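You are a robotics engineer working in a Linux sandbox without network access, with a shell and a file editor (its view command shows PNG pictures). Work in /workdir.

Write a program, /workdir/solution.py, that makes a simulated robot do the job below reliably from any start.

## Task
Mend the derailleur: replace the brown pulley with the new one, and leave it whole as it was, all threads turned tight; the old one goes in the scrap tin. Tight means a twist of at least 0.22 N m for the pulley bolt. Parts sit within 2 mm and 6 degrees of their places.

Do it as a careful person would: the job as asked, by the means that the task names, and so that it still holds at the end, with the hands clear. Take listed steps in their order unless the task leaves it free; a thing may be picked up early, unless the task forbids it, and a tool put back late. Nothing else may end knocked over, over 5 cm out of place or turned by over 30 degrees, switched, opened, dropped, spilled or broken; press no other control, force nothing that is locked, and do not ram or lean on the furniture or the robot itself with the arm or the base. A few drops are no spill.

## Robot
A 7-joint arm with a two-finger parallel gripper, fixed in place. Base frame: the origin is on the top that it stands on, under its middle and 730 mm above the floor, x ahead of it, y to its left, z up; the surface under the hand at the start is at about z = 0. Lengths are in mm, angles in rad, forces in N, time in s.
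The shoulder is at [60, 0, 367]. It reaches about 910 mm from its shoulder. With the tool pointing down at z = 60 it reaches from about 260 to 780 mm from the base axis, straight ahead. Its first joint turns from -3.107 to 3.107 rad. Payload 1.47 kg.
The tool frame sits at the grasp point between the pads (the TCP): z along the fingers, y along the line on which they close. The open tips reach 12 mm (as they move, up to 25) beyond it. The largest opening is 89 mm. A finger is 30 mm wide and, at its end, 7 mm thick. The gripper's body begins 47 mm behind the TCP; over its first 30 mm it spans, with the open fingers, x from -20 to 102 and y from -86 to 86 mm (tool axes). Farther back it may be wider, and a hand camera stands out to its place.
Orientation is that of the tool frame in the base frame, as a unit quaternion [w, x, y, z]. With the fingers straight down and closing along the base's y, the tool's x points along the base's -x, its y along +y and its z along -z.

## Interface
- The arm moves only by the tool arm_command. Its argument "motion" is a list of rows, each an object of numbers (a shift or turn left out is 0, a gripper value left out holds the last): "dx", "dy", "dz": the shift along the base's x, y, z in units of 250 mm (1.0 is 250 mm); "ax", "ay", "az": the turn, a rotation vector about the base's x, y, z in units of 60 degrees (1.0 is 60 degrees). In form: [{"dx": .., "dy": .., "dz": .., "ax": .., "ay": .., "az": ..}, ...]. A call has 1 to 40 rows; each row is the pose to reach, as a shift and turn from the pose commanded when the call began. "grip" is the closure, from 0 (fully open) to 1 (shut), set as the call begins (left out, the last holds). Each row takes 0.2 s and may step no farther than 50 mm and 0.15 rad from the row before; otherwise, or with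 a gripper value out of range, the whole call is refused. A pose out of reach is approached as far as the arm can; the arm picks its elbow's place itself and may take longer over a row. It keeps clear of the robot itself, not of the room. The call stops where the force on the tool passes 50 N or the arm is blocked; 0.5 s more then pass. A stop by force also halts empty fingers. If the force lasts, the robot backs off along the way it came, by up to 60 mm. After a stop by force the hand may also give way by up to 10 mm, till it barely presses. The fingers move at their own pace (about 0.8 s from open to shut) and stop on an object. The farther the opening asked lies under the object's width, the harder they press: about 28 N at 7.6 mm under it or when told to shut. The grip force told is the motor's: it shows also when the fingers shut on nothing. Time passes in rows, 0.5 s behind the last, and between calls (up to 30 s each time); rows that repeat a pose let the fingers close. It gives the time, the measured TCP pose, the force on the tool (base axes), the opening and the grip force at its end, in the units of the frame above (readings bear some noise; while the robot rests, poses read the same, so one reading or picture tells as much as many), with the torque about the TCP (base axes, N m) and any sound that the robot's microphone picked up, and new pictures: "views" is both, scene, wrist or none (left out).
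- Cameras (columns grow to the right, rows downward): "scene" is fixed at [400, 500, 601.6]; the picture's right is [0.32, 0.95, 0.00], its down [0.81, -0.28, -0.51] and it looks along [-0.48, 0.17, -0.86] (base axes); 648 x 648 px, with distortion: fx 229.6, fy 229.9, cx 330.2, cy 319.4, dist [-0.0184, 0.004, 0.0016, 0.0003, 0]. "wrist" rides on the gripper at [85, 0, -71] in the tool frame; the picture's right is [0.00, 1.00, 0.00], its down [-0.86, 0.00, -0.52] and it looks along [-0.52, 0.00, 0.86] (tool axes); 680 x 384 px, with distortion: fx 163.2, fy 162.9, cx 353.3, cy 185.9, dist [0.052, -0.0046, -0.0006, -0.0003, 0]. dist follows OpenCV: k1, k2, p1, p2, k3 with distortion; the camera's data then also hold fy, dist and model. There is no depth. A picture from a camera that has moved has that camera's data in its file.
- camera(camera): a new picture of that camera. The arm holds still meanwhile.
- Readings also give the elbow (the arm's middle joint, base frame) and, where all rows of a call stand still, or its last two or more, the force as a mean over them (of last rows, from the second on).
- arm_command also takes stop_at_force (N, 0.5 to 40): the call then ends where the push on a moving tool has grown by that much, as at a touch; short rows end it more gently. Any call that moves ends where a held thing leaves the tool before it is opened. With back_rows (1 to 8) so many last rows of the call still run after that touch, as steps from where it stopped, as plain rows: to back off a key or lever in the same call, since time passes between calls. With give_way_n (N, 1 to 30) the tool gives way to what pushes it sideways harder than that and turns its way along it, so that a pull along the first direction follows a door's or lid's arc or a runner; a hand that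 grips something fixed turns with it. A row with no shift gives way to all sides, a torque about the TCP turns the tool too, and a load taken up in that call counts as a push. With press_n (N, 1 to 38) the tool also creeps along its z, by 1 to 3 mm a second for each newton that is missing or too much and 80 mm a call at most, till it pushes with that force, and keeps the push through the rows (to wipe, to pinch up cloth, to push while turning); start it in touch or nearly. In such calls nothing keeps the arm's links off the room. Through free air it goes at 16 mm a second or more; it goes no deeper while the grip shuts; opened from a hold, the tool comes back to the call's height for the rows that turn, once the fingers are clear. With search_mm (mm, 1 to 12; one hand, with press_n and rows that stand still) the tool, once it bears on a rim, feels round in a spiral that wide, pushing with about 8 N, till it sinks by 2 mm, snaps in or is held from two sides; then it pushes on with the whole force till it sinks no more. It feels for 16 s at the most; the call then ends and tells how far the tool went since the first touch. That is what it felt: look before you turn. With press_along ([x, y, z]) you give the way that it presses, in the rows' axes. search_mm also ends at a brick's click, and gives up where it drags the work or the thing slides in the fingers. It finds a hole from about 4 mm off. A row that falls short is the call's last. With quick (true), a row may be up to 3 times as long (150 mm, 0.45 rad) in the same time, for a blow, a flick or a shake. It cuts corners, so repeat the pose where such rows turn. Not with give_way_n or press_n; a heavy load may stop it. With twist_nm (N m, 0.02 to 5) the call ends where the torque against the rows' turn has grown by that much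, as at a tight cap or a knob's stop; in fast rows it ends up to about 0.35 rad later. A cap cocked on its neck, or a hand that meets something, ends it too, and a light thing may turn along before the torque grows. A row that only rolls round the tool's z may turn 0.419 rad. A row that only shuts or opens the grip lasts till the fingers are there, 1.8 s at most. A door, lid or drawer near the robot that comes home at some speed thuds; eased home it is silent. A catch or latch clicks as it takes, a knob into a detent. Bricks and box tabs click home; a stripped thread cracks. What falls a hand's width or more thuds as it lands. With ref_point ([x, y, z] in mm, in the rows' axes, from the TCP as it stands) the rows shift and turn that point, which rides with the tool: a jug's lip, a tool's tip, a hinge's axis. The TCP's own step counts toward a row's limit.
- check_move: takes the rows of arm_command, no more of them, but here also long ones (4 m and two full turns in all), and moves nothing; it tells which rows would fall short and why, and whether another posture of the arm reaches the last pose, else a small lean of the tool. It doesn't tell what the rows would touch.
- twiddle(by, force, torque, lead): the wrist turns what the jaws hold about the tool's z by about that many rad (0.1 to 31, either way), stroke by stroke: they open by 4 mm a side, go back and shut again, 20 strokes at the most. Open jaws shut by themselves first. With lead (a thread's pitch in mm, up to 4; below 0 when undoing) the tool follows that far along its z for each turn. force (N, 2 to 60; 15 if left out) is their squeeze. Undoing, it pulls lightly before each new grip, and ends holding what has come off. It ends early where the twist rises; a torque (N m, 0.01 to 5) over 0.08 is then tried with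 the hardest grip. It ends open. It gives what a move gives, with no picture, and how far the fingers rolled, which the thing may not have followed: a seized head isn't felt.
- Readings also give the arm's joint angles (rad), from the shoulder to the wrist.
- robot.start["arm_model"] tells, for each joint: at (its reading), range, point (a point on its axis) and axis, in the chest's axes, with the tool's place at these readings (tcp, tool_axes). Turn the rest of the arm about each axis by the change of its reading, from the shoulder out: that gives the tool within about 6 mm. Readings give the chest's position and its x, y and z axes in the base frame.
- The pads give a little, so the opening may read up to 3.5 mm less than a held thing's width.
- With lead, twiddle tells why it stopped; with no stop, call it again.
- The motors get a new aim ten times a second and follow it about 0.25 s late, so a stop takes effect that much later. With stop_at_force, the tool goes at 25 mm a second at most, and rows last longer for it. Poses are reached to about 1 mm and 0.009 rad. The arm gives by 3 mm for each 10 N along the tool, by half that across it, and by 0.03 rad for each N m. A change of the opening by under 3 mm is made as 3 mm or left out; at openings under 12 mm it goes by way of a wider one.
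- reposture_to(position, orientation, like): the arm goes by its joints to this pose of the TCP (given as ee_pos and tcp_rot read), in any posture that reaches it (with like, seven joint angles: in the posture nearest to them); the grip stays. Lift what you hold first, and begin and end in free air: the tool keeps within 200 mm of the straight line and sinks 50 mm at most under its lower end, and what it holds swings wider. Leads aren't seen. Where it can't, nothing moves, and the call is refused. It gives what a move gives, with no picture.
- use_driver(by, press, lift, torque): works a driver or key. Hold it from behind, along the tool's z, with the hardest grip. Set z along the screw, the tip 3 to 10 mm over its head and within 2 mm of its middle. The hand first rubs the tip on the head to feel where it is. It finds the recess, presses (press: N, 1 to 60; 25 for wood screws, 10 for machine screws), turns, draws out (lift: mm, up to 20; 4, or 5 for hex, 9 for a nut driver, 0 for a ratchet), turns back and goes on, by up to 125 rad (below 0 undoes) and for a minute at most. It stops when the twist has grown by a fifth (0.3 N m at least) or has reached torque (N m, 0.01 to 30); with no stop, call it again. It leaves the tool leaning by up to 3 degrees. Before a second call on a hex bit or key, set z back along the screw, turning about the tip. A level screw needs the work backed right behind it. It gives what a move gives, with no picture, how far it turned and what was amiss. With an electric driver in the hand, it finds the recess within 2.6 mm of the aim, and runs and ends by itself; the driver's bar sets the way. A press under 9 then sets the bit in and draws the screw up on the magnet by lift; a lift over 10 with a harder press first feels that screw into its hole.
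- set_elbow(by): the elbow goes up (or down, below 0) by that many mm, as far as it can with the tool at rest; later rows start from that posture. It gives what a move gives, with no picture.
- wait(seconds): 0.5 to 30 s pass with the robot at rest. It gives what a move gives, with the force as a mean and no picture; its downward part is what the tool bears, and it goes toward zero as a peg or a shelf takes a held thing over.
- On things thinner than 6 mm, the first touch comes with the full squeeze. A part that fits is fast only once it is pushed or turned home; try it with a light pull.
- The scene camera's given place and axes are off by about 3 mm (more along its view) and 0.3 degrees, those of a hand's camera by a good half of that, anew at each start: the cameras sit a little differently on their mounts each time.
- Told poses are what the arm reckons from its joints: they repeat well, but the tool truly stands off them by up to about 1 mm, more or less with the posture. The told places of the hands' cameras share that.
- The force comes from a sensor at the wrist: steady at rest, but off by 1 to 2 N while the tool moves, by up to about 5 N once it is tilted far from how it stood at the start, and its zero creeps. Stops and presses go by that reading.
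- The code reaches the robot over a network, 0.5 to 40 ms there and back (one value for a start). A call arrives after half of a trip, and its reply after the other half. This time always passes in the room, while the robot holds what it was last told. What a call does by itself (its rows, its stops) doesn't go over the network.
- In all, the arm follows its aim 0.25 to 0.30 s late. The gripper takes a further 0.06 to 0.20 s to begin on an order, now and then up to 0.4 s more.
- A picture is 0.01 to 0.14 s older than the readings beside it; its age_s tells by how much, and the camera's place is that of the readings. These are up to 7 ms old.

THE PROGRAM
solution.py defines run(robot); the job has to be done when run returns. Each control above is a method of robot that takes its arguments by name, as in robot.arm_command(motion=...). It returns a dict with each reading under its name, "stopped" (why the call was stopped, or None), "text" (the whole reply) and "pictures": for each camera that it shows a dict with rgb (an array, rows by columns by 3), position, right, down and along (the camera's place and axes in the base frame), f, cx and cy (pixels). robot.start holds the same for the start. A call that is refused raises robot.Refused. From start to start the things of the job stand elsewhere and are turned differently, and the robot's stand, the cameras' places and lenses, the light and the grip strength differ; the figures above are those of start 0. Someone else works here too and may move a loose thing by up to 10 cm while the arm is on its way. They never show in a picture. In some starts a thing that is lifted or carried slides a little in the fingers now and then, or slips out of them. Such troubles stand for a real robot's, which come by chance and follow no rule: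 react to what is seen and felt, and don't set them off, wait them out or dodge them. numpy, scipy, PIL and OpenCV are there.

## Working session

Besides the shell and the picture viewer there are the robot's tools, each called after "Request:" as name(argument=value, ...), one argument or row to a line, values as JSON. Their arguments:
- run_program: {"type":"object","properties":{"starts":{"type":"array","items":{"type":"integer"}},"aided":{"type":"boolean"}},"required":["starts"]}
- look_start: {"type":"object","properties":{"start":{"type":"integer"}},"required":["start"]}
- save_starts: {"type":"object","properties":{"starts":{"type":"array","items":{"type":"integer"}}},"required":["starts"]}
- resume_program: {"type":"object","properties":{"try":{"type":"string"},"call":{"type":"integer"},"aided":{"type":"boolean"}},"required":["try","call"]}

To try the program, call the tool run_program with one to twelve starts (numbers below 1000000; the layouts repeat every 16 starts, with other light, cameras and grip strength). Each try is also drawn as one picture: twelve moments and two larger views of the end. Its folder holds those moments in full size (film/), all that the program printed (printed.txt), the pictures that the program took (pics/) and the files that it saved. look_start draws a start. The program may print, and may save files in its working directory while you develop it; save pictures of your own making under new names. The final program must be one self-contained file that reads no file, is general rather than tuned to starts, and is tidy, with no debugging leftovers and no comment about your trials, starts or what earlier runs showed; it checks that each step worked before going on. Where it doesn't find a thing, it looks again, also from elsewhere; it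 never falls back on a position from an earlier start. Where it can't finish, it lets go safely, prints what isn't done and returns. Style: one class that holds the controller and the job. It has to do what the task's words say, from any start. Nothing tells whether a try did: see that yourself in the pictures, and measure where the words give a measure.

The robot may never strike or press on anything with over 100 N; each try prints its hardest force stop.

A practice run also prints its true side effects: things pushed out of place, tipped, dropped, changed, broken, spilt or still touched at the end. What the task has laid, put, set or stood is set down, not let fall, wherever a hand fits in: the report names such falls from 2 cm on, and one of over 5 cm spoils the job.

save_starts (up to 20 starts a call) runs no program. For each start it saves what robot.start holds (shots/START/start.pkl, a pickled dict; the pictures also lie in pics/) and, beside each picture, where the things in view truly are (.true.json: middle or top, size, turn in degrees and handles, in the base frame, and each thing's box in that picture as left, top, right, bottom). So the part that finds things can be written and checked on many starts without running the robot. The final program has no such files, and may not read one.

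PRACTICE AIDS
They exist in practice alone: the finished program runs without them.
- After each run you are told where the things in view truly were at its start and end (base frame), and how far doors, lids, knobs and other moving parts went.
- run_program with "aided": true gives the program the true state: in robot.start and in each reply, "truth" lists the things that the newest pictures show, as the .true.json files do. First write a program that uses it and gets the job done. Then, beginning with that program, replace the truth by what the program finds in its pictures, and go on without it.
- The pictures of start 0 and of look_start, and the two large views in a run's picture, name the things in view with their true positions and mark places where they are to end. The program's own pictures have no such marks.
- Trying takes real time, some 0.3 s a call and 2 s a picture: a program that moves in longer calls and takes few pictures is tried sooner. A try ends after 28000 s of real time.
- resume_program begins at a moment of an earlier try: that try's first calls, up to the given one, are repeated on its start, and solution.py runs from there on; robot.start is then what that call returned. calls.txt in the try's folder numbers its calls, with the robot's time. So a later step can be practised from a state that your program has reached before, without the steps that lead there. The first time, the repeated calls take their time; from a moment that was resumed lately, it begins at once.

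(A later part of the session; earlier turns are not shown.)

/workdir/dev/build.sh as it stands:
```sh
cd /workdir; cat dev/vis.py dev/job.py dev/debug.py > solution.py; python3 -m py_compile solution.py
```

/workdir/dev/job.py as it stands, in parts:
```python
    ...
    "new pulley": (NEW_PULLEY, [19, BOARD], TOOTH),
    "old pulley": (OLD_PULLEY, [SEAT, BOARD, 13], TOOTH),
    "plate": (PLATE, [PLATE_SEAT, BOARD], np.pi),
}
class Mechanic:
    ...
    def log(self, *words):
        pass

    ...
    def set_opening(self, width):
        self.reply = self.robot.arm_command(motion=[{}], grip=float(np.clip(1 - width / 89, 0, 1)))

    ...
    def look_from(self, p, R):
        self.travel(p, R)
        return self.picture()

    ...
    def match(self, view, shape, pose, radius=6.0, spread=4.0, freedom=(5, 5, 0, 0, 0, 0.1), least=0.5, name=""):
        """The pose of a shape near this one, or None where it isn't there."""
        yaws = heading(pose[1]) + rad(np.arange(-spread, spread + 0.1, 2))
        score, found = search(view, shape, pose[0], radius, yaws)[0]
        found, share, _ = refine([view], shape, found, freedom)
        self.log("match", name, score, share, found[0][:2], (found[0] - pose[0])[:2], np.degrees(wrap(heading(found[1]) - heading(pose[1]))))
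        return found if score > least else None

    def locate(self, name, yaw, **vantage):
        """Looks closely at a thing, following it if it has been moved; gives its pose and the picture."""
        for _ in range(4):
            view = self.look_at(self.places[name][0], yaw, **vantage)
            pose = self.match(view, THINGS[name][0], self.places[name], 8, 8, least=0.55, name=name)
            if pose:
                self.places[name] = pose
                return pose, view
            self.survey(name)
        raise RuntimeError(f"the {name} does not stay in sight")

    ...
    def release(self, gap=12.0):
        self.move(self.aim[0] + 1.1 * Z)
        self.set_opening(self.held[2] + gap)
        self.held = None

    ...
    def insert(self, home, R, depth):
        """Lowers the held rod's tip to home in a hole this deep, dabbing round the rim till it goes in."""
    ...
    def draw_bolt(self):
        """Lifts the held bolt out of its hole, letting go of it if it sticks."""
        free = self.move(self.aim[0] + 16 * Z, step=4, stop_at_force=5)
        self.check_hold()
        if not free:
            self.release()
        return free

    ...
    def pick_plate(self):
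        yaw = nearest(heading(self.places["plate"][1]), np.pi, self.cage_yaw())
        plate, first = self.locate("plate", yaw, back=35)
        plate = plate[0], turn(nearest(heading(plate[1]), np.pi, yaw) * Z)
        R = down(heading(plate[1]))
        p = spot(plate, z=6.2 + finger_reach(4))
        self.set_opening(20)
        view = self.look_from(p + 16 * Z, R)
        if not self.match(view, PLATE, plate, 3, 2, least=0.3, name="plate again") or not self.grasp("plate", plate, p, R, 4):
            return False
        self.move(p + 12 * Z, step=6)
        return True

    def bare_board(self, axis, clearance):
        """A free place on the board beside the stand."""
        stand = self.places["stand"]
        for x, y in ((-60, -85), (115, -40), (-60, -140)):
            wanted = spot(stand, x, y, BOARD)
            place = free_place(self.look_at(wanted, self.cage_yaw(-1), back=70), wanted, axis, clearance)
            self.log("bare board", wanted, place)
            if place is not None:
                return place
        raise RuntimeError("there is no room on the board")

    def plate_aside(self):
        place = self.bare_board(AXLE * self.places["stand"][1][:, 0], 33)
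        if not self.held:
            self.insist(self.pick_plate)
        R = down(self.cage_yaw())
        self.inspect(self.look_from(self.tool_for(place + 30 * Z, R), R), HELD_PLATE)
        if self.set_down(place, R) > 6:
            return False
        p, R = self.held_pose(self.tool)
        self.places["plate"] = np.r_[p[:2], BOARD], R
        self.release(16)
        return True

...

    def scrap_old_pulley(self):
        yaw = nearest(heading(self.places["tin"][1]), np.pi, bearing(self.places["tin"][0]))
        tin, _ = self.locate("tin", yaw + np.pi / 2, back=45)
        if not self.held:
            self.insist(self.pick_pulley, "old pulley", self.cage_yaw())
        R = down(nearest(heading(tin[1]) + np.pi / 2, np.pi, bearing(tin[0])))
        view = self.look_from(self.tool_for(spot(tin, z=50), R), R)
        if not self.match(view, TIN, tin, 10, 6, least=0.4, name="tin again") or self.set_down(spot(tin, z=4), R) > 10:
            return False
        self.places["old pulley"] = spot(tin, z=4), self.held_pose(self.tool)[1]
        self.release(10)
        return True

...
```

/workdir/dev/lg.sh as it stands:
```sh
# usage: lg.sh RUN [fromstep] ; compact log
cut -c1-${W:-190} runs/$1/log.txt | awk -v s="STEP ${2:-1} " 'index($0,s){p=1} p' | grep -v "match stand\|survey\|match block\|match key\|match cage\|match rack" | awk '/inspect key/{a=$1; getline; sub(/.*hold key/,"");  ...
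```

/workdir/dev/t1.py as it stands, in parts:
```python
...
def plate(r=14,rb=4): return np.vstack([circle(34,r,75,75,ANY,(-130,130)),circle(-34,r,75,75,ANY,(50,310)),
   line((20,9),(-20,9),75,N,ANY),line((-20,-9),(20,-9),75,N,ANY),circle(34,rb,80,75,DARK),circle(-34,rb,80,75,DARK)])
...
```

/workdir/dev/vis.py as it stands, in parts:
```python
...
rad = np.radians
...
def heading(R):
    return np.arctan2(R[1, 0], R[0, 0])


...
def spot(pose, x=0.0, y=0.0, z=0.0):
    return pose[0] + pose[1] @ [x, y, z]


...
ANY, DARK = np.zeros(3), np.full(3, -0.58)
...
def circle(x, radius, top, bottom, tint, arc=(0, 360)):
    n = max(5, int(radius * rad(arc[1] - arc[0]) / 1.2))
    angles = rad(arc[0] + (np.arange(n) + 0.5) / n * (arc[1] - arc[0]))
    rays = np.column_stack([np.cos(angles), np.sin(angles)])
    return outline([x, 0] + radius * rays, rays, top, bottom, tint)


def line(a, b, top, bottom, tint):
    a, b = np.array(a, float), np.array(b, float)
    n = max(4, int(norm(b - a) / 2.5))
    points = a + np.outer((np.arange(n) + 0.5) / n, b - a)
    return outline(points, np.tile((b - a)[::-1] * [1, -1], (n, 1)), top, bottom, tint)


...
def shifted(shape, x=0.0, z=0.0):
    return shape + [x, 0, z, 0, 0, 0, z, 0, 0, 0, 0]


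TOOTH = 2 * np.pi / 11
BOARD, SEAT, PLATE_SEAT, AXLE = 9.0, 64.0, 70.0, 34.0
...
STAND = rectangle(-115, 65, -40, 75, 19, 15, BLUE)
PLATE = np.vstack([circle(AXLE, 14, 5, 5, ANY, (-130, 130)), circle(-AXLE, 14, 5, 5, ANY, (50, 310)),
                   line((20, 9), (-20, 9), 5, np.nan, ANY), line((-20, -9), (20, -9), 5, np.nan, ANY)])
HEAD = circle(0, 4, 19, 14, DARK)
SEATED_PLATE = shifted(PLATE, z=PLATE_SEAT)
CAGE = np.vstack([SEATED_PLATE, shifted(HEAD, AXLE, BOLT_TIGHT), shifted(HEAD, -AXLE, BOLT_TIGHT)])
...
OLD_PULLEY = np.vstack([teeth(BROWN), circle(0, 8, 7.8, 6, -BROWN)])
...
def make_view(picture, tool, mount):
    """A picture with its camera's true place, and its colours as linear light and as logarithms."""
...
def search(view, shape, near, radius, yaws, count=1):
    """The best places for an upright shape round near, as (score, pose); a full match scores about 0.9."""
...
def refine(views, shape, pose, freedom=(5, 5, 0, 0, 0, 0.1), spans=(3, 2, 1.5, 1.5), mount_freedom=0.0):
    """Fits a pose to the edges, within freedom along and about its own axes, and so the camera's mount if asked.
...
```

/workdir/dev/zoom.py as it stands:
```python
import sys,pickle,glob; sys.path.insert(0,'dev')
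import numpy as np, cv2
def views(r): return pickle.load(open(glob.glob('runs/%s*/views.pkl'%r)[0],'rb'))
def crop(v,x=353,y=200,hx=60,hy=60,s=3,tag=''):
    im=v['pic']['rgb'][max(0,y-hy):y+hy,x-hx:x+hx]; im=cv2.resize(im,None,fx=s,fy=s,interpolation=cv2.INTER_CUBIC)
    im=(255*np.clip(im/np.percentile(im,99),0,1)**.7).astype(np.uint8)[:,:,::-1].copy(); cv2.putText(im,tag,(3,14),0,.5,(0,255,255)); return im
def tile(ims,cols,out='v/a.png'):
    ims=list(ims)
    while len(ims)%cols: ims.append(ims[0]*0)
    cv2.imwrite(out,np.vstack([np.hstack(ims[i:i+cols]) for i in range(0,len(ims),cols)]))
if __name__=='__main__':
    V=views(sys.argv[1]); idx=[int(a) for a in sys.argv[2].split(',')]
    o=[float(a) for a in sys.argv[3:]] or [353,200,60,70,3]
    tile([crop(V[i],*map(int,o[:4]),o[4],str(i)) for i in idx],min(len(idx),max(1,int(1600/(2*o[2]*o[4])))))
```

```bash
cd /workdir; W=170 sh dev/lg.sh 019_start44 4
```

```text
0/-1 === STEP 4 bolt_to_rack [1.00] t 158.00
9/1 grasp bolt [0.66 -0.13 -0.03] [-0.44 0.17 -0.03] 7.00 [0.10 -0.20 0.00] 27.90
9/1    hold bolt [0.22 0.36 36.3] [0.11 0.04 0.08]
10/1 twiddle 233.70  [-0.94 -0.63 39.9] 13.30 -16.00
12/1 twiddle 274.90 it has come off its thread and is still held [-0.84 -0.43 42.7] 8.10 -10.12
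12/1    hold bolt [-0.61 -0.80 37.6] [-0.01 -0.16 0.00]
18/2 inspect [0.76 0.77 0.58 0.34 0.24 0.30 0.16] 0.95 [0.20 -1.37 0.00]
18/2    hold bolt [-0.40 0.57 37.6] [-0.01 -0.16 0.00]
20/2 dab bolt [0.04 0.33 1.16] [0.80 0.00 -0.90]
22/2 === STEP 5 bolt_to_rack [-1.00] t 291.40
32/4 grasp bolt [0.02 -0.04 0.07] [-0.38 0.26 0.17] 7.00 [-0.20 0.80 -0.90] 28.10
32/4    hold bolt [-0.08 0.46 36.5] [-0.02 -0.26 0.22]
33/4 twiddle 366.80  [-0.68 0.36 39.2] 13.30 -16.00
35/4 twiddle 407.80 it has come off its thread and is still held [-0.28 -0.04 42.4] 8.10 -9.95
35/4    hold bolt [0.21 -0.30 37.6] [0.06 0.48 0.00]
41/5 inspect [0.96 0.96 0.64 0.43 0.37 0.46 0.18] 0.97 [0.21 -0.80 0.00]
41/5    hold bolt [0.41 0.49 37.6] [0.06 0.48 0.00]
43/5 dab bolt [1.27 0.53 7.52] [-0.50 -4.50 6.50]
46/5 dab bolt [-0.83 0.13 -0.78] [-0.10 -3.70 5.70]
48/5 === STEP 6 plate_aside [] t 429.00
51/6 bare board [345.9 566.3 9.00] [345.9 566.3 9.00]
53/7 match plate 0.91 0.98 [244.6 549.1] [0.48 0.69] -0.56
57/8 match plate again 0.65 0.79 [244.5 548.9] [-0.04 -0.24] -0.32
59/8 grasp plate [-0.77 -0.22 -0.61] [-0.87 -0.22 -0.51] 4.10 [1.10 -0.30 -0.30] 26.00
59/8    hold plate [-0.35 0.86 30.2] [-0.17 0.19 0.34]
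64/9 inspect [0.89 0.90 0.89 0.85 0.80 0.72 0.62] 0.89 [-0.33 0.26 0.00]
64/9    hold plate [-0.67 0.60 30.2] [-0.17 0.19 0.34]
66/9 set down plate [0.66 0.76 -0.10] [0.20 -0.20 2.70]
68/9 === STEP 7 scrap_old_pulley [] t 456.20
71/10 match tin 0.98 0.99 [455.9 450.3] [-0.34 0.12] 3.09
73/11 match old pulley 0.90 0.94 [220.4 572.8] [0.40 0.33] -0.11
77/12 match pulley again 0.77 0.79 [220.0 573.1] [-0.41 0.34] 0.11
77/12 pulley z [0.03 -0.04 -0.50]
79/12 grasp old pulley [0.30 0.12 0.06] [-0.30 -0.38 -0.24] 44.80 [1.80 -2.20 0.00] 27.20
79/12    hold old pulley [0.01 0.57 21.4] [-0.21 0.09 8.28]
84/13 match tin again 0.71 0.56 [450.6 445.0] [-5.23 -5.29] -0.33
86/13 set down old pulley [0.24 0.44 2.08] [0.90 0.10 2.50]
88/13 === STEP 8 fit_new_pulley [] t 487.90
93/15 match new pulley 0.97 0.95 [194.7 739.5] [1.76 -0.11] -1.70
97/16 match pulley again 0.93 0.93 [194.9 739.3] [0.23 -0.18] 0.08
97/16 pulley z [-0.02 0.29 1.38]
99/16 grasp new pulley [-0.25 -0.41 -0.59] [-0.15 -0.21 -0.19] 45.50 [0.90 -0.60 -0.20] 27.50
99/16    hold new pulley [-0.89 0.21 21.4] [-14.8 -11.1 105.6]
104/17 inspect [0.86 0.86 0.82 0.66 0.47 0.33 0.24] 0.87 [0.10 0.32 -0.00]
104/17    hold new pulley [-0.63 0.39 21.4] [-14.9 -11.0 106.3]
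106/17 set down new pulley [-0.15 0.52 0.61] [0.40 -1.40 4.10]
113/17 feel [268.7 524.2 72.0] 71.69 [-0.20 -3.40 5.70]
119/17 feel [220.7 572.4 72.0] 71.79 [0.70 -2.20 4.50]
120/17 === STEP 9 plate_on [] t 531.30
125/19 match plate 0.65 0.87 [346.5 567.2] [-0.18 0.08] 0.38
129/20 match plate again 0.24 0.29 [349.3 565.2] [2.82 -1.93] -2.98
129/20 RETRY pick_plate
132/21 match plate 0.09 0.15 [343.0 557.9] [-3.54 -9.30] 1.09
148/26 match plate 0.49 0.79 [293.3 636.8] [0.14 -1.48] -2.79
164/31 match plate 0.48 0.79 [293.2 637.1] [-0.08 0.12] -2.68
180/36 match plate 0.50 0.79 [293.2 636.9] [0.08 -0.40] -2.88
```

```bash
cd /workdir; grep "survey" runs/019_start44/log.txt; python3 - <<'E'
import sys; sys.path.insert(0,'dev')
from zoom import *
V=views('019_start44')
tile([crop(V[i],340,192,340,192,1.15,str(i)) for i in (19,20,24,26)],2)
E
```

```text
138/23 survey plate 0.47 [242.5 553.9 70.0]
144/25 survey plate 0.77 [293.2 638.3 9.00]
154/28 survey plate 0.50 [242.1 554.9 70.0]
160/30 survey plate 0.78 [293.3 637.0 9.00]
170/33 survey plate 0.50 [242.4 554.1 70.0]
176/35 survey plate 0.77 [293.2 637.3 9.00]
186/38 survey plate 0.53 [241.4 553.8 70.0]
192/40 survey plate 0.81 [293.0 637.2 9.00]
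```

View /workdir/v/a.png

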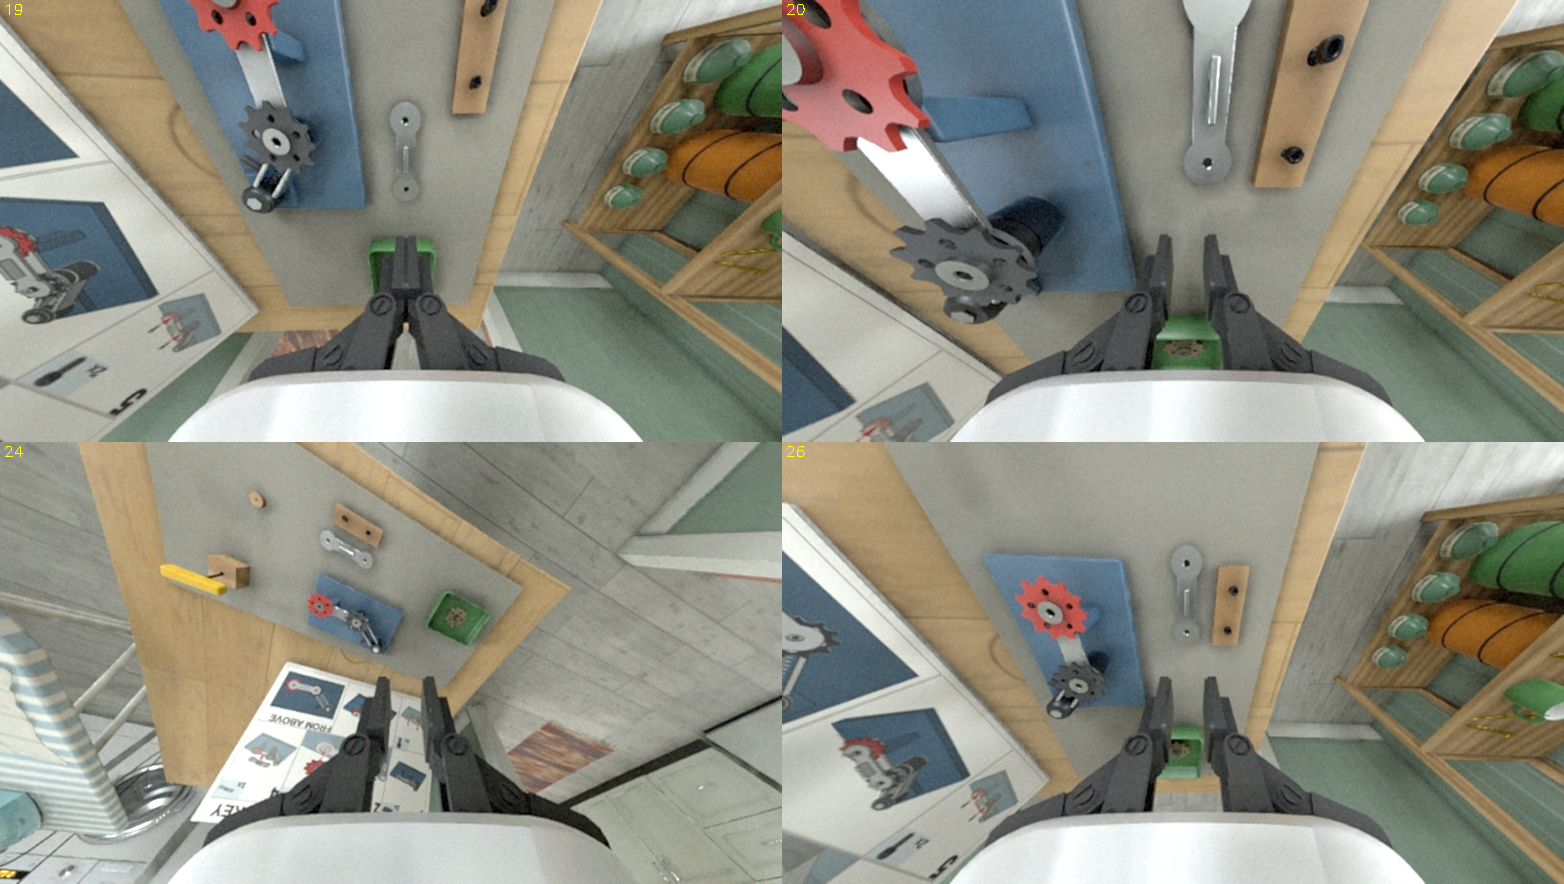

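```bash
cd /workdir; cat > dev/t15.py <<'E'
import sys,re; sys.path.insert(0,'dev')
from zoom import *
from vis import *
def holes(r,n): return np.vstack([circle(x,r,5,5,DARK) for x in (AXLE,-AXLE)]*n)
rib=np.vstack([line((12,2),(-12,2),14,14,ANY),line((-12,-2),(12,-2),14,14,ANY)])
S={'plain':PLATE,'h2':np.vstack([PLATE,holes(2.2,1)]),'h2x2':np.vstack([PLATE,holes(2.2,2)]),'h2.7x2':np.vstack([PLATE,holes(2.7,2)]),'rib':np.vstack([PLATE,holes(2.2,2),rib])}
print(list(S),[len(s) for s in S.values()])
for f in sorted(glob.glob('runs/01[2-9]*/log.txt')):
    L=[l for l in open(f) if 'match plate' in l]
    if not L: continue
    V=views(f.split('/')[1]); on=False
    for l in L[:7]:
        m=re.match(r'\d+/(\d+) match plate( again)? (\S+) (\S+) \[(\S+) (\S+)\]',l)
        if not m: continue
        v=V[int(m[1])]; v=make_view(v['pic'],v['tool'],v['mount']); p=np.array([float(m[5]),float(m[6]),0])
        z=max((9,70),key=lambda z:search(v,PLATE,p+z*Z,3,rad([133,135,137]))[0][0])
        out=[]
        for s in S.values():
            sc,po=search(v,s,p+z*Z,6,rad(np.arange(127,144,2)))[0]
            po,sh,_=refine([v],s,po)
            out.append('%.2f (%.1f %.1f %.1f)'%(sc,*(po[0]-p)[:2],np.degrees(heading(po[1]))-135))
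        print(f[5:16],m[1],m[2] or '',z,*out)
E
python3 dev/t15.py
```

```text
['plain', 'h2', 'h2x2', 'h2.7x2', 'rib'] [136, 158, 180, 192, 198]
016_start40 31  70 0.94 (-0.0 -0.0 -0.1) 0.94 (-0.0 -0.0 -0.1) 0.94 (-0.0 -0.0 -0.0) 0.93 (-0.1 0.1 -0.0) 0.93 (0.0 -0.0 -0.0)
016_start40 32  again 70 0.76 (0.0 0.0 -0.1) 0.78 (-0.0 0.0 -0.0) 0.80 (-0.0 0.1 0.0) 0.79 (-0.1 0.2 0.0) 0.79 (-0.0 0.1 -0.0)
016_start40 43  9 0.80 (-0.0 0.0 0.3) 0.81 (-0.0 0.0 0.3) 0.82 (-0.1 0.1 0.3) 0.83 (-0.1 0.1 0.4) 0.83 (-0.0 0.1 0.3)
016_start40 44  again 9 0.72 (0.0 -0.0 0.2) 0.75 (-0.1 0.1 0.2) 0.78 (-0.2 0.2 0.2) 0.79 (-0.5 0.4 0.0) 0.79 (-0.2 0.1 0.2)
016_start45 34  70 0.91 (0.0 0.0 0.0) 0.91 (0.0 0.0 0.0) 0.90 (0.0 0.0 0.1) 0.90 (-0.1 0.1 0.0) 0.89 (0.0 0.0 0.1)
016_start45 35  again 70 0.70 (-0.0 0.0 0.2) 0.73 (-0.1 0.1 0.3) 0.75 (-0.1 0.1 0.3) 0.75 (-0.2 0.3 0.2) 0.75 (-0.1 0.1 0.3)
016_start45 46  9 0.72 (-0.0 -0.0 0.5) 0.75 (-0.1 -0.0 0.5) 0.77 (-0.1 0.0 0.6) 0.78 (-0.0 0.1 0.6) 0.78 (-0.1 0.0 0.6)
016_start45 47  again 9 0.69 (0.0 0.0 0.9) 0.73 (-0.0 -0.1 0.6) 0.76 (-0.1 -0.1 0.7) 0.77 (-0.0 -0.3 0.3) 0.76 (0.0 -0.0 0.7)
017_start39 53  70 0.90 (-0.0 0.0 -0.5) 0.90 (-0.0 0.0 -0.5) 0.91 (-0.0 0.0 -0.5) 0.90 (-0.1 0.1 -0.5) 0.90 (-0.0 0.0 -0.5)
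017_start39 54  again 70 0.74 (-0.0 -0.0 -0.7) 0.76 (-0.0 0.0 -0.7) 0.77 (-0.0 0.0 -0.8) 0.77 (-0.2 0.1 -0.9) 0.76 (-0.1 -0.0 -0.9)
017_start39 65  9 0.73 (0.0 0.0 -0.3) 0.76 (-0.0 0.0 -0.3) 0.78 (-0.0 0.1 -0.3) 0.80 (-0.1 0.1 -0.2) 0.79 (0.0 0.1 -0.3)
017_start39 66  again 9 0.65 (-0.0 0.0 -0.5) 0.68 (-0.1 0.0 -0.4) 0.71 (-0.1 0.0 -0.3) 0.73 (-0.3 0.4 -0.5) 0.72 (-0.2 -0.0 -0.4)
019_start44 7  70 0.92 (-0.0 0.0 -0.5) 0.92 (-0.0 0.0 -0.5) 0.92 (-0.0 0.0 -0.5) 0.91 (-0.1 0.1 -0.5) 0.91 (-0.0 0.1 -0.5)
019_start44 8  again 70 0.71 (0.0 -0.0 -0.8) 0.73 (-0.0 0.0 -0.9) 0.74 (-0.1 0.1 -0.9) 0.73 (-0.2 0.2 -0.9) 0.74 (-0.0 0.1 -0.9)
019_start44 19  9 0.64 (0.0 -0.0 0.5) 0.69 (0.0 -0.0 0.5) 0.73 (-0.0 0.0 0.5) 0.74 (-0.1 0.1 0.5) 0.73 (-0.0 -0.0 0.5)
019_start44 20  again 9 0.34 (4.7 -5.1 0.6) 0.30 (4.7 -5.1 0.4) 0.27 (4.6 -5.1 0.3) 0.26 (4.8 -5.2 0.4) 0.26 (4.5 -5.1 0.1)
019_start44 21  70 0.34 (-1.4 -0.7 -0.0) 0.28 (-4.0 2.1 -0.6) 0.24 (-4.0 2.1 -0.6) 0.22 (-5.1 -0.4 -5.6) 0.22 (-4.0 2.1 -0.4)
019_start44 26  9 0.49 (0.0 -0.0 0.2) 0.54 (0.0 0.0 0.2) 0.59 (-0.0 0.0 0.2) 0.60 (-0.1 0.2 0.2) 0.60 (-0.1 0.0 0.2)
019_start44 31  9 0.48 (0.0 -0.0 0.3) 0.53 (-0.0 0.0 0.3) 0.57 (-0.0 0.1 0.3) 0.58 (-0.2 0.1 0.3) 0.59 (-0.1 0.1 0.4)
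```

```bash
cd /workdir; python3 - <<'E'
s=open('dev/job.py').read()
def rep(a,b,new):
    global s
    i=s.index(a); j=s.index(b,i)
    s=s[:i]+new+s[j:]
def sub(a,b):
    global s
    assert s.count(a)==1,(a,s.count(a))
    s=s.replace(a,b)
sub('(OLD_PULLEY, [SEAT, BOARD, 13], TOOTH)','(OLD_PULLEY, [BOARD, 19], TOOTH)')
sub('(PLATE, [PLATE_SEAT, BOARD], np.pi)','(PLATE, [BOARD, 19], np.pi)')
sub('8, 8, least=0.55, name=name)','8, 8, least=0.45, name=name)')
sub('least=0.3, name="plate again"','least=0.4, name="plate again"')
sub('''        self.set_opening(20)
        view = self.look_from(p + 16 * Z, R)''','''        self.set_opening(15)
        view = self.look_from(p + 16 * Z, R)''')
sub('''        stand = self.places["stand"]
        self.places["plate"] = spot(stand, z=PLATE_SEAT), stand[1]
        self.places["old pulley"] = spot(stand, AXLE, 0, SEAT), stand[1]
''','')
sub('''    def plate_aside(self):
        place = self.bare_board(AXLE * self.places["stand"][1][:, 0], 33)
''','''    def plate_aside(self):
        stand = self.places["stand"]
        self.places.setdefault("plate", (spot(stand, z=PLATE_SEAT), stand[1]))
        place = self.bare_board(AXLE * stand[1][:, 0], 33)
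''')
sub('''    def scrap_old_pulley(self):
''','''    def scrap_old_pulley(self):
        stand = self.places["stand"]
        self.places.setdefault("old pulley", (spot(stand, AXLE, 0, SEAT), stand[1]))
''')
sub("self.release(16)\n        return True","self.release()\n        return True")
sub("self.release(16)\n        return all","self.release()\n        return all")
open('dev/job.py','w').write(s)
s=open('dev/vis.py').read()
rep("PLATE = np.vstack","HEAD = ",'''PLATE_RIM = np.vstack([circle(AXLE, 14, 5, 5, ANY, (-130, 130)), circle(-AXLE, 14, 5, 5, ANY, (50, 310)),
                       line((20, 9), (-20, 9), 5, np.nan, ANY), line((-20, -9), (20, -9), 5, np.nan, ANY)])
PLATE = np.vstack([PLATE_RIM] + [circle(x, 2.3, 5, 5, DARK) for x in (AXLE, -AXLE)] * 2)
''')
sub("shifted(PLATE, z=PLATE_SEAT)","shifted(PLATE_RIM, z=PLATE_SEAT)")
open('dev/vis.py','w').write(s)
E
sh dev/build.sh
```

```text
(no output)
```

Request:
run_program(
  starts=[44,37,39,50,51,52,53,54,55,56,57,58],
  aided=true,
)

```text
start 44: the program ran to its end; ended at 578 s after 441 calls; force stops 0; side effects: wm key is still touched; picture: runs/020_start44/film.png
truly, at the start (base frame, mm): black pulley middle [268.0, 524.0, 68.0], turned 135.0 degrees; new pulley middle [194.0, 739.0, 23.0], turned 135.0 degrees; cage plate middle [244.0, 548.0, 77.0], turned 135.0 degrees; brown pulley middle [220.0, 572.0, 68.0], turned 135.0 degrees; scrap tin top [456.0, 449.0, 13.0], turned 135.0 degrees; tee handle hex key middle [82.0, 669.0, 58.0], turned 135.0 degrees; derailleur leaflet middle [132.0, 258.0, 133.0], turned 141.0 degrees; clamped derailleur middle [249.0, 518.0, 38.0], turned 135.0 degrees; repair board middle [272.0, 576.0, 22.0], turned 135.0 degrees
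truly, at the end (base frame, mm): black pulley middle [268.0, 524.0, 68.0], turned 135.0 degrees; new pulley middle [194.0, 739.0, 23.0], turned 135.0 degrees; cage plate middle [244.0, 548.0, 77.0], turned 135.0 degrees; pulley bolt middle [268.0, 524.0, 71.0], turned -108.0 degrees; brown pulley middle [220.0, 573.0, 68.0], turned 135.0 degrees; scrap tin top [456.0, 449.0, 13.0], turned 135.0 degrees; tee handle hex key middle [79.0, 670.0, 103.0], turned 135.0 degrees; repair board middle [272.0, 577.0, 22.0], turned 135.0 degrees; clamped derailleur middle [249.0, 518.0, 38.0], turned 135.0 degrees; derailleur leaflet middle [132.0, 258.0, 133.0], turned 141.0 degrees
Not done: return key does not work

start 37: the program ran to its end; ended at 555 s after 439 calls; force stops 0; side effects: wm key is still touched; picture: runs/020_start37/film.png
truly, at the start (base frame, mm): black pulley middle [339.0, 383.0, 68.0], turned 135.0 degrees; new pulley middle [265.0, 598.0, 23.0], turned 135.0 degrees; cage plate middle [315.0, 407.0, 77.0], turned 135.0 degrees; brown pulley middle [291.0, 431.0, 68.0], turned 135.0 degrees; scrap tin top [527.0, 308.0, 13.0], turned 135.0 degrees; tee handle hex key middle [153.0, 528.0, 58.0], turned 135.0 degrees; clamped derailleur middle [320.0, 377.0, 38.0], turned 135.0 degrees; derailleur leaflet middle [265.0, 95.0, 137.0], turned 114.0 degrees; repair board middle [343.0, 435.0, 22.0], turned 135.0 degrees
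truly, at the end (base frame, mm): black pulley middle [339.0, 383.0, 68.0], turned 135.0 degrees; new pulley middle [265.0, 598.0, 23.0], turned 135.0 degrees; cage plate middle [315.0, 407.0, 77.0], turned 135.0 degrees; pulley bolt middle [339.0, 383.0, 71.0], turned -110.0 degrees; pulley bolt middle [291.0, 431.0, 71.0], turned -109.0 degrees; brown pulley middle [291.0, 431.0, 68.0], turned 135.0 degrees; scrap tin top [527.0, 308.0, 13.0], turned 135.0 degrees; tee handle hex key middle [152.0, 529.0, 105.0], turned 136.0 degrees; repair board middle [343.0, 435.0, 22.0], turned 135.0 degrees; clamped derailleur middle [320.0, 377.0, 38.0], turned 135.0 degrees; derailleur leaflet middle [265.0, 95.0, 137.0], turned 114.0 degrees
Not done: return key does not work

start 39: the program ran to its end; ended at 553 s after 443 calls; force stops 0; side effects: wm key is still touched; picture: runs/020_start39/film.png
truly, at the start (base frame, mm): black pulley middle [339.0, 453.0, 68.0], turned 135.0 degrees; new pulley middle [265.0, 668.0, 23.0], turned 135.0 degrees; cage plate middle [314.0, 477.0, 77.0], turned 135.0 degrees; brown pulley middle [290.0, 501.0, 68.0], turned 135.0 degrees; scrap tin top [527.0, 379.0, 13.0], turned 135.0 degrees; tee handle hex key middle [153.0, 599.0, 58.0], turned 135.0 degrees; derailleur leaflet middle [178.0, 226.0, 133.0], turned 141.0 degrees
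truly, at the end (base frame, mm): black pulley middle [339.0, 454.0, 68.0], turned 135.0 degrees; new pulley middle [265.0, 669.0, 23.0], turned 135.0 degrees; cage plate middle [315.0, 478.0, 77.0], turned 135.0 degrees; pulley bolt middle [339.0, 454.0, 71.0], turned -110.0 degrees; brown pulley middle [291.0, 502.0, 68.0], turned 135.0 degrees; scrap tin top [527.0, 379.0, 13.0], turned 135.0 degrees; tee handle hex key middle [151.0, 600.0, 104.0], turned 134.0 degrees; repair board middle [343.0, 506.0, 22.0], turned 135.0 degrees; clamped derailleur middle [320.0, 448.0, 38.0], turned 135.0 degrees; derailleur leaflet middle [178.0, 226.0, 133.0], turned 141.0 degrees
Not done: return key does not work

start 50: the program ran to its end; ended at 586 s after 439 calls; force stops 0; side effects: wm key is still touched; picture: runs/020_start50/film.png
truly, at the start (base frame, mm): black pulley middle [268.0, 524.0, 68.0], turned 135.0 degrees; new pulley middle [194.0, 739.0, 23.0], turned 135.0 degrees; cage plate middle [244.0, 548.0, 77.0], turned 135.0 degrees; brown pulley middle [220.0, 572.0, 68.0], turned 135.0 degrees; scrap tin top [456.0, 449.0, 13.0], turned 135.0 degrees; tee handle hex key middle [82.0, 669.0, 58.0], turned 135.0 degrees; clamped derailleur middle [249.0, 518.0, 38.0], turned 135.0 degrees; derailleur leaflet middle [179.0, 256.0, 133.0], turned 135.0 degrees; repair board middle [272.0, 576.0, 22.0], turned 135.0 degrees
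truly, at the end (base frame, mm): black pulley middle [268.0, 525.0, 68.0], turned 135.0 degrees; new pulley middle [194.0, 739.0, 23.0], turned 135.0 degrees; cage plate middle [244.0, 549.0, 77.0], turned 135.0 degrees; pulley bolt middle [268.0, 525.0, 71.0], turned -109.0 degrees; brown pulley middle [220.0, 573.0, 68.0], turned 135.0 degrees; scrap tin top [456.0, 449.0, 13.0], turned 135.0 degrees; tee handle hex key middle [80.0, 671.0, 104.0], turned 134.0 degrees; repair board middle [272.0, 577.0, 22.0], turned 135.0 degrees; clamped derailleur middle [249.0, 519.0, 38.0], turned 135.0 degrees; derailleur leaflet middle [179.0, 256.0, 133.0], turned 135.0 degrees
Not done: return key does not work

start 51: the program ran to its end; ended at 640 s after 449 calls; force stops 0; side effects: wm key is still touched; picture: runs/020_start51/film.png
truly, at the start (base frame, mm): black pulley middle [268.0, 524.0, 68.0], turned 135.0 degrees; new pulley middle [194.0, 739.0, 23.0], turned 135.0 degrees; cage plate middle [244.0, 548.0, 77.0], turned 135.0 degrees; pulley bolt middle [268.0, 524.0, 70.0], turned 135.0 degrees; pulley bolt middle [220.0, 572.0, 70.0], turned 135.0 degrees; brown pulley middle [220.0, 572.0, 68.0], turned 135.0 degrees; scrap tin top [456.0, 449.0, 13.0], turned 135.0 degrees; derailleur leaflet middle [135.0, 270.0, 133.0], turned 130.0 degrees; scrap tin middle [456.0, 449.0, 21.0], turned 135.0 degrees; clamped derailleur middle [249.0, 518.0, 38.0], turned 135.0 degrees; repair board middle [272.0, 576.0, 22.0], turned 135.0 degrees
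truly, at the end (base frame, mm): black pulley middle [268.0, 525.0, 68.0], turned 135.0 degrees; new pulley middle [194.0, 739.0, 23.0], turned 135.0 degrees; cage plate middle [244.0, 549.0, 77.0], turned 135.0 degrees; pulley bolt middle [220.0, 573.0, 71.0], turned -110.0 degrees; brown pulley middle [220.0, 573.0, 68.0], turned 135.0 degrees; tee handle hex key middle [81.0, 672.0, 105.0], turned 135.0 degrees; repair board middle [272.0, 577.0, 22.0], turned 135.0 degrees; clamped derailleur middle [249.0, 519.0, 38.0], turned 135.0 degrees; derailleur leaflet middle [135.0, 270.0, 133.0], turned 130.0 degrees
Not done: return key does not work

start 52: the program ran to its end; ended at 566 s after 440 calls; force stops 0; side effects: wm key is still touched; picture: runs/020_start52/film.png
truly, at the start (base frame, mm): black pulley middle [303.0, 489.0, 68.0], turned 135.0 degrees; new pulley middle [230.0, 704.0, 23.0], turned 135.0 degrees; cage plate middle [279.0, 513.0, 77.0], turned 135.0 degrees; pulley bolt middle [303.0, 489.0, 70.0], turned 135.0 degrees; scrap tin top [491.0, 414.0, 13.0], turned 135.0 degrees; scrap tin middle [491.0, 414.0, 21.0], turned 135.0 degrees; derailleur leaflet middle [172.0, 238.0, 133.0], turned 144.0 degrees; clamped derailleur middle [284.0, 483.0, 38.0], turned 135.0 degrees; repair board middle [307.0, 541.0, 22.0], turned 135.0 degrees
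truly, at the end (base frame, mm): black pulley middle [303.0, 489.0, 68.0], turned 135.0 degrees; new pulley middle [230.0, 704.0, 23.0], turned 135.0 degrees; cage plate middle [279.0, 513.0, 77.0], turned 135.0 degrees; pulley bolt middle [303.0, 489.0, 71.0], turned -110.0 degrees; scrap tin top [491.0, 414.0, 13.0], turned 135.0 degrees; tee handle hex key middle [116.0, 635.0, 104.0], turned 135.0 degrees; repair board middle [307.0, 541.0, 22.0], turned 135.0 degrees; clamped derailleur middle [284.0, 483.0, 38.0], turned 135.0 degrees; derailleur leaflet middle [172.0, 238.0, 133.0], turned 144.0 degrees
Not done: return key does not work

start 53: the program ran to its end; ended at 610 s after 449 calls; force stops 0; side effects: none; picture: runs/020_start53/film.png
truly, at the start (base frame, mm): black pulley middle [339.0, 383.0, 68.0], turned 135.0 degrees; new pulley middle [265.0, 598.0, 23.0], turned 135.0 degrees; cage plate middle [315.0, 407.0, 77.0], turned 135.0 degrees; pulley bolt middle [339.0, 383.0, 70.0], turned 135.0 degrees; pulley bolt middle [291.0, 431.0, 70.0], turned 135.0 degrees; brown pulley middle [291.0, 431.0, 68.0], turned 135.0 degrees; scrap tin top [527.0, 308.0, 13.0], turned 135.0 degrees; scrap tin middle [527.0, 308.0, 21.0], turned 135.0 degrees; derailleur leaflet middle [265.0, 95.0, 137.0], turned 114.0 degrees; clamped derailleur middle [320.0, 377.0, 38.0], turned 135.0 degrees; repair board middle [343.0, 435.0, 22.0], turned 135.0 degrees
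truly, at the end (base frame, mm): black pulley middle [339.0, 383.0, 68.0], turned 135.0 degrees; new pulley middle [265.0, 598.0, 23.0], turned 135.0 degrees; cage plate middle [315.0, 407.0, 77.0], turned 135.0 degrees; pulley bolt middle [339.0, 383.0, 71.0], turned -111.0 degrees; pulley bolt middle [291.0, 431.0, 71.0], turned -110.0 degrees; brown pulley middle [291.0, 431.0, 68.0], turned 135.0 degrees; scrap tin top [527.0, 308.0, 13.0], turned 135.0 degrees; tee handle hex key middle [153.0, 528.0, 58.0], turned 135.0 degrees; repair board middle [343.0, 435.0, 22.0], turned 135.0 degrees; clamped derailleur middle [320.0, 377.0, 38.0], turned 135.0 degrees
Not done: return key does not work

start 54: the program ran to its end; ended at 672 s after 471 calls; force stops 0; side effects: wm key is still touched; picture: runs/020_start54/film.png
truly, at the start (base frame, mm): black pulley middle [268.0, 524.0, 68.0], turned 135.0 degrees; new pulley middle [194.0, 739.0, 23.0], turned 135.0 degrees; cage plate middle [244.0, 548.0, 77.0], turned 135.0 degrees; pulley bolt middle [268.0, 524.0, 70.0], turned 135.0 degrees; pulley bolt middle [220.0, 572.0, 70.0], turned 135.0 degrees; brown pulley middle [220.0, 572.0, 68.0], turned 135.0 degrees; scrap tin top [456.0, 449.0, 13.0], turned 135.0 degrees; derailleur leaflet middle [158.0, 258.0, 133.0], turned 140.0 degrees; scrap tin middle [456.0, 449.0, 21.0], turned 135.0 degrees
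truly, at the end (base frame, mm): black pulley middle [268.0, 524.0, 68.0], turned 135.0 degrees; new pulley middle [194.0, 739.0, 23.0], turned 135.0 degrees; cage plate middle [244.0, 548.0, 77.0], turned 135.0 degrees; pulley bolt middle [268.0, 524.0, 71.0], turned -105.0 degrees; scrap tin top [456.0, 449.0, 13.0], turned 135.0 degrees; tee handle hex key middle [81.0, 669.0, 103.0], turned 135.0 degrees; repair board middle [272.0, 576.0, 22.0], turned 135.0 degrees; clamped derailleur middle [249.0, 518.0, 38.0], turned 135.0 degrees; derailleur leaflet middle [158.0, 258.0, 133.0], turned 140.0 degrees
Not done: return key does not work

start 55: the program ran to its end; ended at 266 s after 145 calls; force stops 0; side effects: none; picture: runs/020_start55/film.png
truly, at the start (base frame, mm): black pulley middle [339.0, 453.0, 68.0], turned 135.0 degrees; new pulley middle [265.0, 668.0, 23.0], turned 135.0 degrees; cage plate middle [314.0, 477.0, 77.0], turned 135.0 degrees; pulley bolt middle [339.0, 453.0, 70.0], turned 135.0 degrees; pulley bolt middle [290.0, 501.0, 70.0], turned 135.0 degrees; brown pulley middle [290.0, 501.0, 68.0], turned 135.0 degrees; scrap tin top [527.0, 379.0, 13.0], turned 135.0 degrees; derailleur leaflet middle [178.0, 226.0, 133.0], turned 141.0 degrees; scrap tin middle [527.0, 379.0, 21.0], turned 135.0 degrees
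truly, at the end (base frame, mm): black pulley middle [339.0, 454.0, 68.0], turned 135.0 degrees; new pulley middle [265.0, 668.0, 23.0], turned 135.0 degrees; cage plate middle [315.0, 478.0, 77.0], turned 135.0 degrees; pulley bolt middle [339.0, 454.0, 70.0], turned 135.0 degrees; pulley bolt middle [291.0, 502.0, 71.0], turned -110.0 degrees; brown pulley middle [291.0, 502.0, 68.0], turned 135.0 degrees; scrap tin top [527.0, 379.0, 13.0], turned 135.0 degrees; derailleur leaflet middle [178.0, 226.0, 133.0], turned 141.0 degrees; clamped derailleur middle [320.0, 448.0, 38.0], turned 135.0 degrees; repair board middle [343.0, 506.0, 22.0], turned 135.0 degrees; scrap tin middle [527.0, 379.0, 21.0], turned 135.0 degrees; tee handle hex key middle [176.0, 641.0, 17.0], turned 105.0 degrees
the key slipped out of the fingers
Not done: not to be seen: key

start 56: the program ran to its end; ended at 558 s after 439 calls; force stops 0; side effects: wm key is still touched; picture: runs/020_start56/film.png
truly, at the start (base frame, mm): black pulley middle [339.0, 453.0, 68.0], turned 135.0 degrees; new pulley middle [265.0, 668.0, 23.0], turned 135.0 degrees; cage plate middle [314.0, 477.0, 77.0], turned 135.0 degrees; brown pulley middle [290.0, 501.0, 68.0], turned 135.0 degrees; scrap tin top [527.0, 379.0, 13.0], turned 135.0 degrees; tee handle hex key middle [153.0, 599.0, 58.0], turned 135.0 degrees; derailleur leaflet middle [235.0, 214.0, 133.0], turned 136.0 degrees; clamped derailleur middle [320.0, 447.0, 38.0], turned 135.0 degrees; repair board middle [343.0, 506.0, 22.0], turned 135.0 degrees; scrap tin middle [527.0, 379.0, 21.0], turned 135.0 degrees
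truly, at the end (base frame, mm): black pulley middle [339.0, 454.0, 68.0], turned 135.0 degrees; new pulley middle [265.0, 669.0, 23.0], turned 135.0 degrees; cage plate middle [315.0, 478.0, 77.0], turned 135.0 degrees; brown pulley middle [291.0, 502.0, 68.0], turned 135.0 degrees; scrap tin top [527.0, 379.0, 13.0], turned 135.0 degrees; tee handle hex key middle [151.0, 601.0, 104.0], turned 135.0 degrees; repair board middle [343.0, 506.0, 22.0], turned 135.0 degrees; clamped derailleur middle [320.0, 448.0, 38.0], turned 135.0 degrees; derailleur leaflet middle [235.0, 214.0, 133.0], turned 136.0 degrees
Not done: return key does not work

start 57: the program ran to its end; ended at 558 s after 440 calls; force stops 0; side effects: wm key is still touched; picture: runs/020_start57/film.png
truly, at the start (base frame, mm): black pulley middle [339.0, 453.0, 68.0], turned 135.0 degrees; new pulley middle [265.0, 668.0, 23.0], turned 135.0 degrees; cage plate middle [315.0, 477.0, 77.0], turned 135.0 degrees; pulley bolt middle [339.0, 453.0, 70.0], turned 135.0 degrees; pulley bolt middle [291.0, 501.0, 70.0], turned 135.0 degrees; brown pulley middle [291.0, 501.0, 68.0], turned 135.0 degrees; scrap tin top [527.0, 378.0, 13.0], turned 135.0 degrees; derailleur leaflet middle [230.0, 222.0, 133.0], turned 137.0 degrees; scrap tin middle [527.0, 378.0, 21.0], turned 135.0 degrees; clamped derailleur middle [320.0, 447.0, 38.0], turned 135.0 degrees; repair board middle [343.0, 506.0, 22.0], turned 135.0 degrees
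truly, at the end (base frame, mm): black pulley middle [339.0, 454.0, 68.0], turned 135.0 degrees; new pulley middle [265.0, 669.0, 23.0], turned 135.0 degrees; cage plate middle [315.0, 478.0, 77.0], turned 135.0 degrees; pulley bolt middle [291.0, 502.0, 71.0], turned -110.0 degrees; brown pulley middle [291.0, 502.0, 68.0], turned 135.0 degrees; scrap tin top [527.0, 379.0, 13.0], turned 135.0 degrees; tee handle hex key middle [152.0, 601.0, 106.0], turned 135.0 degrees; repair board middle [343.0, 506.0, 22.0], turned 135.0 degrees; clamped derailleur middle [320.0, 448.0, 38.0], turned 135.0 degrees; derailleur leaflet middle [230.0, 222.0, 133.0], turned 137.0 degrees
Not done: return key does not work

start 58: the program ran to its end; ended at 385 s after 137 calls; force stops 0; side effects: wm key is still touched; picture: runs/020_start58/film.png
truly, at the start (base frame, mm): black pulley middle [339.0, 383.0, 68.0], turned 135.0 degrees; new pulley middle [265.0, 598.0, 23.0], turned 135.0 degrees; cage plate middle [315.0, 407.0, 77.0], turned 135.0 degrees; pulley bolt middle [339.0, 383.0, 70.0], turned 135.0 degrees; pulley bolt middle [290.0, 431.0, 70.0], turned 135.0 degrees; brown pulley middle [290.0, 431.0, 68.0], turned 135.0 degrees; scrap tin top [527.0, 308.0, 13.0], turned 135.0 degrees; clamped derailleur middle [320.0, 377.0, 38.0], turned 135.0 degrees; repair board middle [343.0, 435.0, 22.0], turned 135.0 degrees; tee handle hex key middle [153.0, 528.0, 58.0], turned 135.0 degrees; derailleur leaflet middle [271.0, 66.0, 133.0], turned 120.0 degrees; scrap tin middle [527.0, 308.0, 21.0], turned 135.0 degrees
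truly, at the end (base frame, mm): black pulley middle [339.0, 383.0, 68.0], turned 135.0 degrees; new pulley middle [265.0, 598.0, 23.0], turned 135.0 degrees; cage plate middle [315.0, 407.0, 77.0], turned 135.0 degrees; pulley bolt middle [339.0, 383.0, 70.0], turned 149.0 degrees; pulley bolt middle [291.0, 431.0, 71.0], turned -99.0 degrees; brown pulley middle [291.0, 431.0, 68.0], turned 135.0 degrees; scrap tin top [527.0, 308.0, 13.0], turned 135.0 degrees; tee handle hex key middle [347.0, 380.0, 155.0], turned -87.0 degrees; clamped derailleur middle [320.0, 377.0, 38.0], turned 135.0 degrees; repair board middle [343.0, 435.0, 22.0], turned 135.0 degrees; scrap tin middle [527.0, 308.0, 21.0], turned 135.0 degrees; derailleur leaflet middle [271.0, 66.0, 133.0], turned 120.0 degrees
Not done: loosen does not work
```

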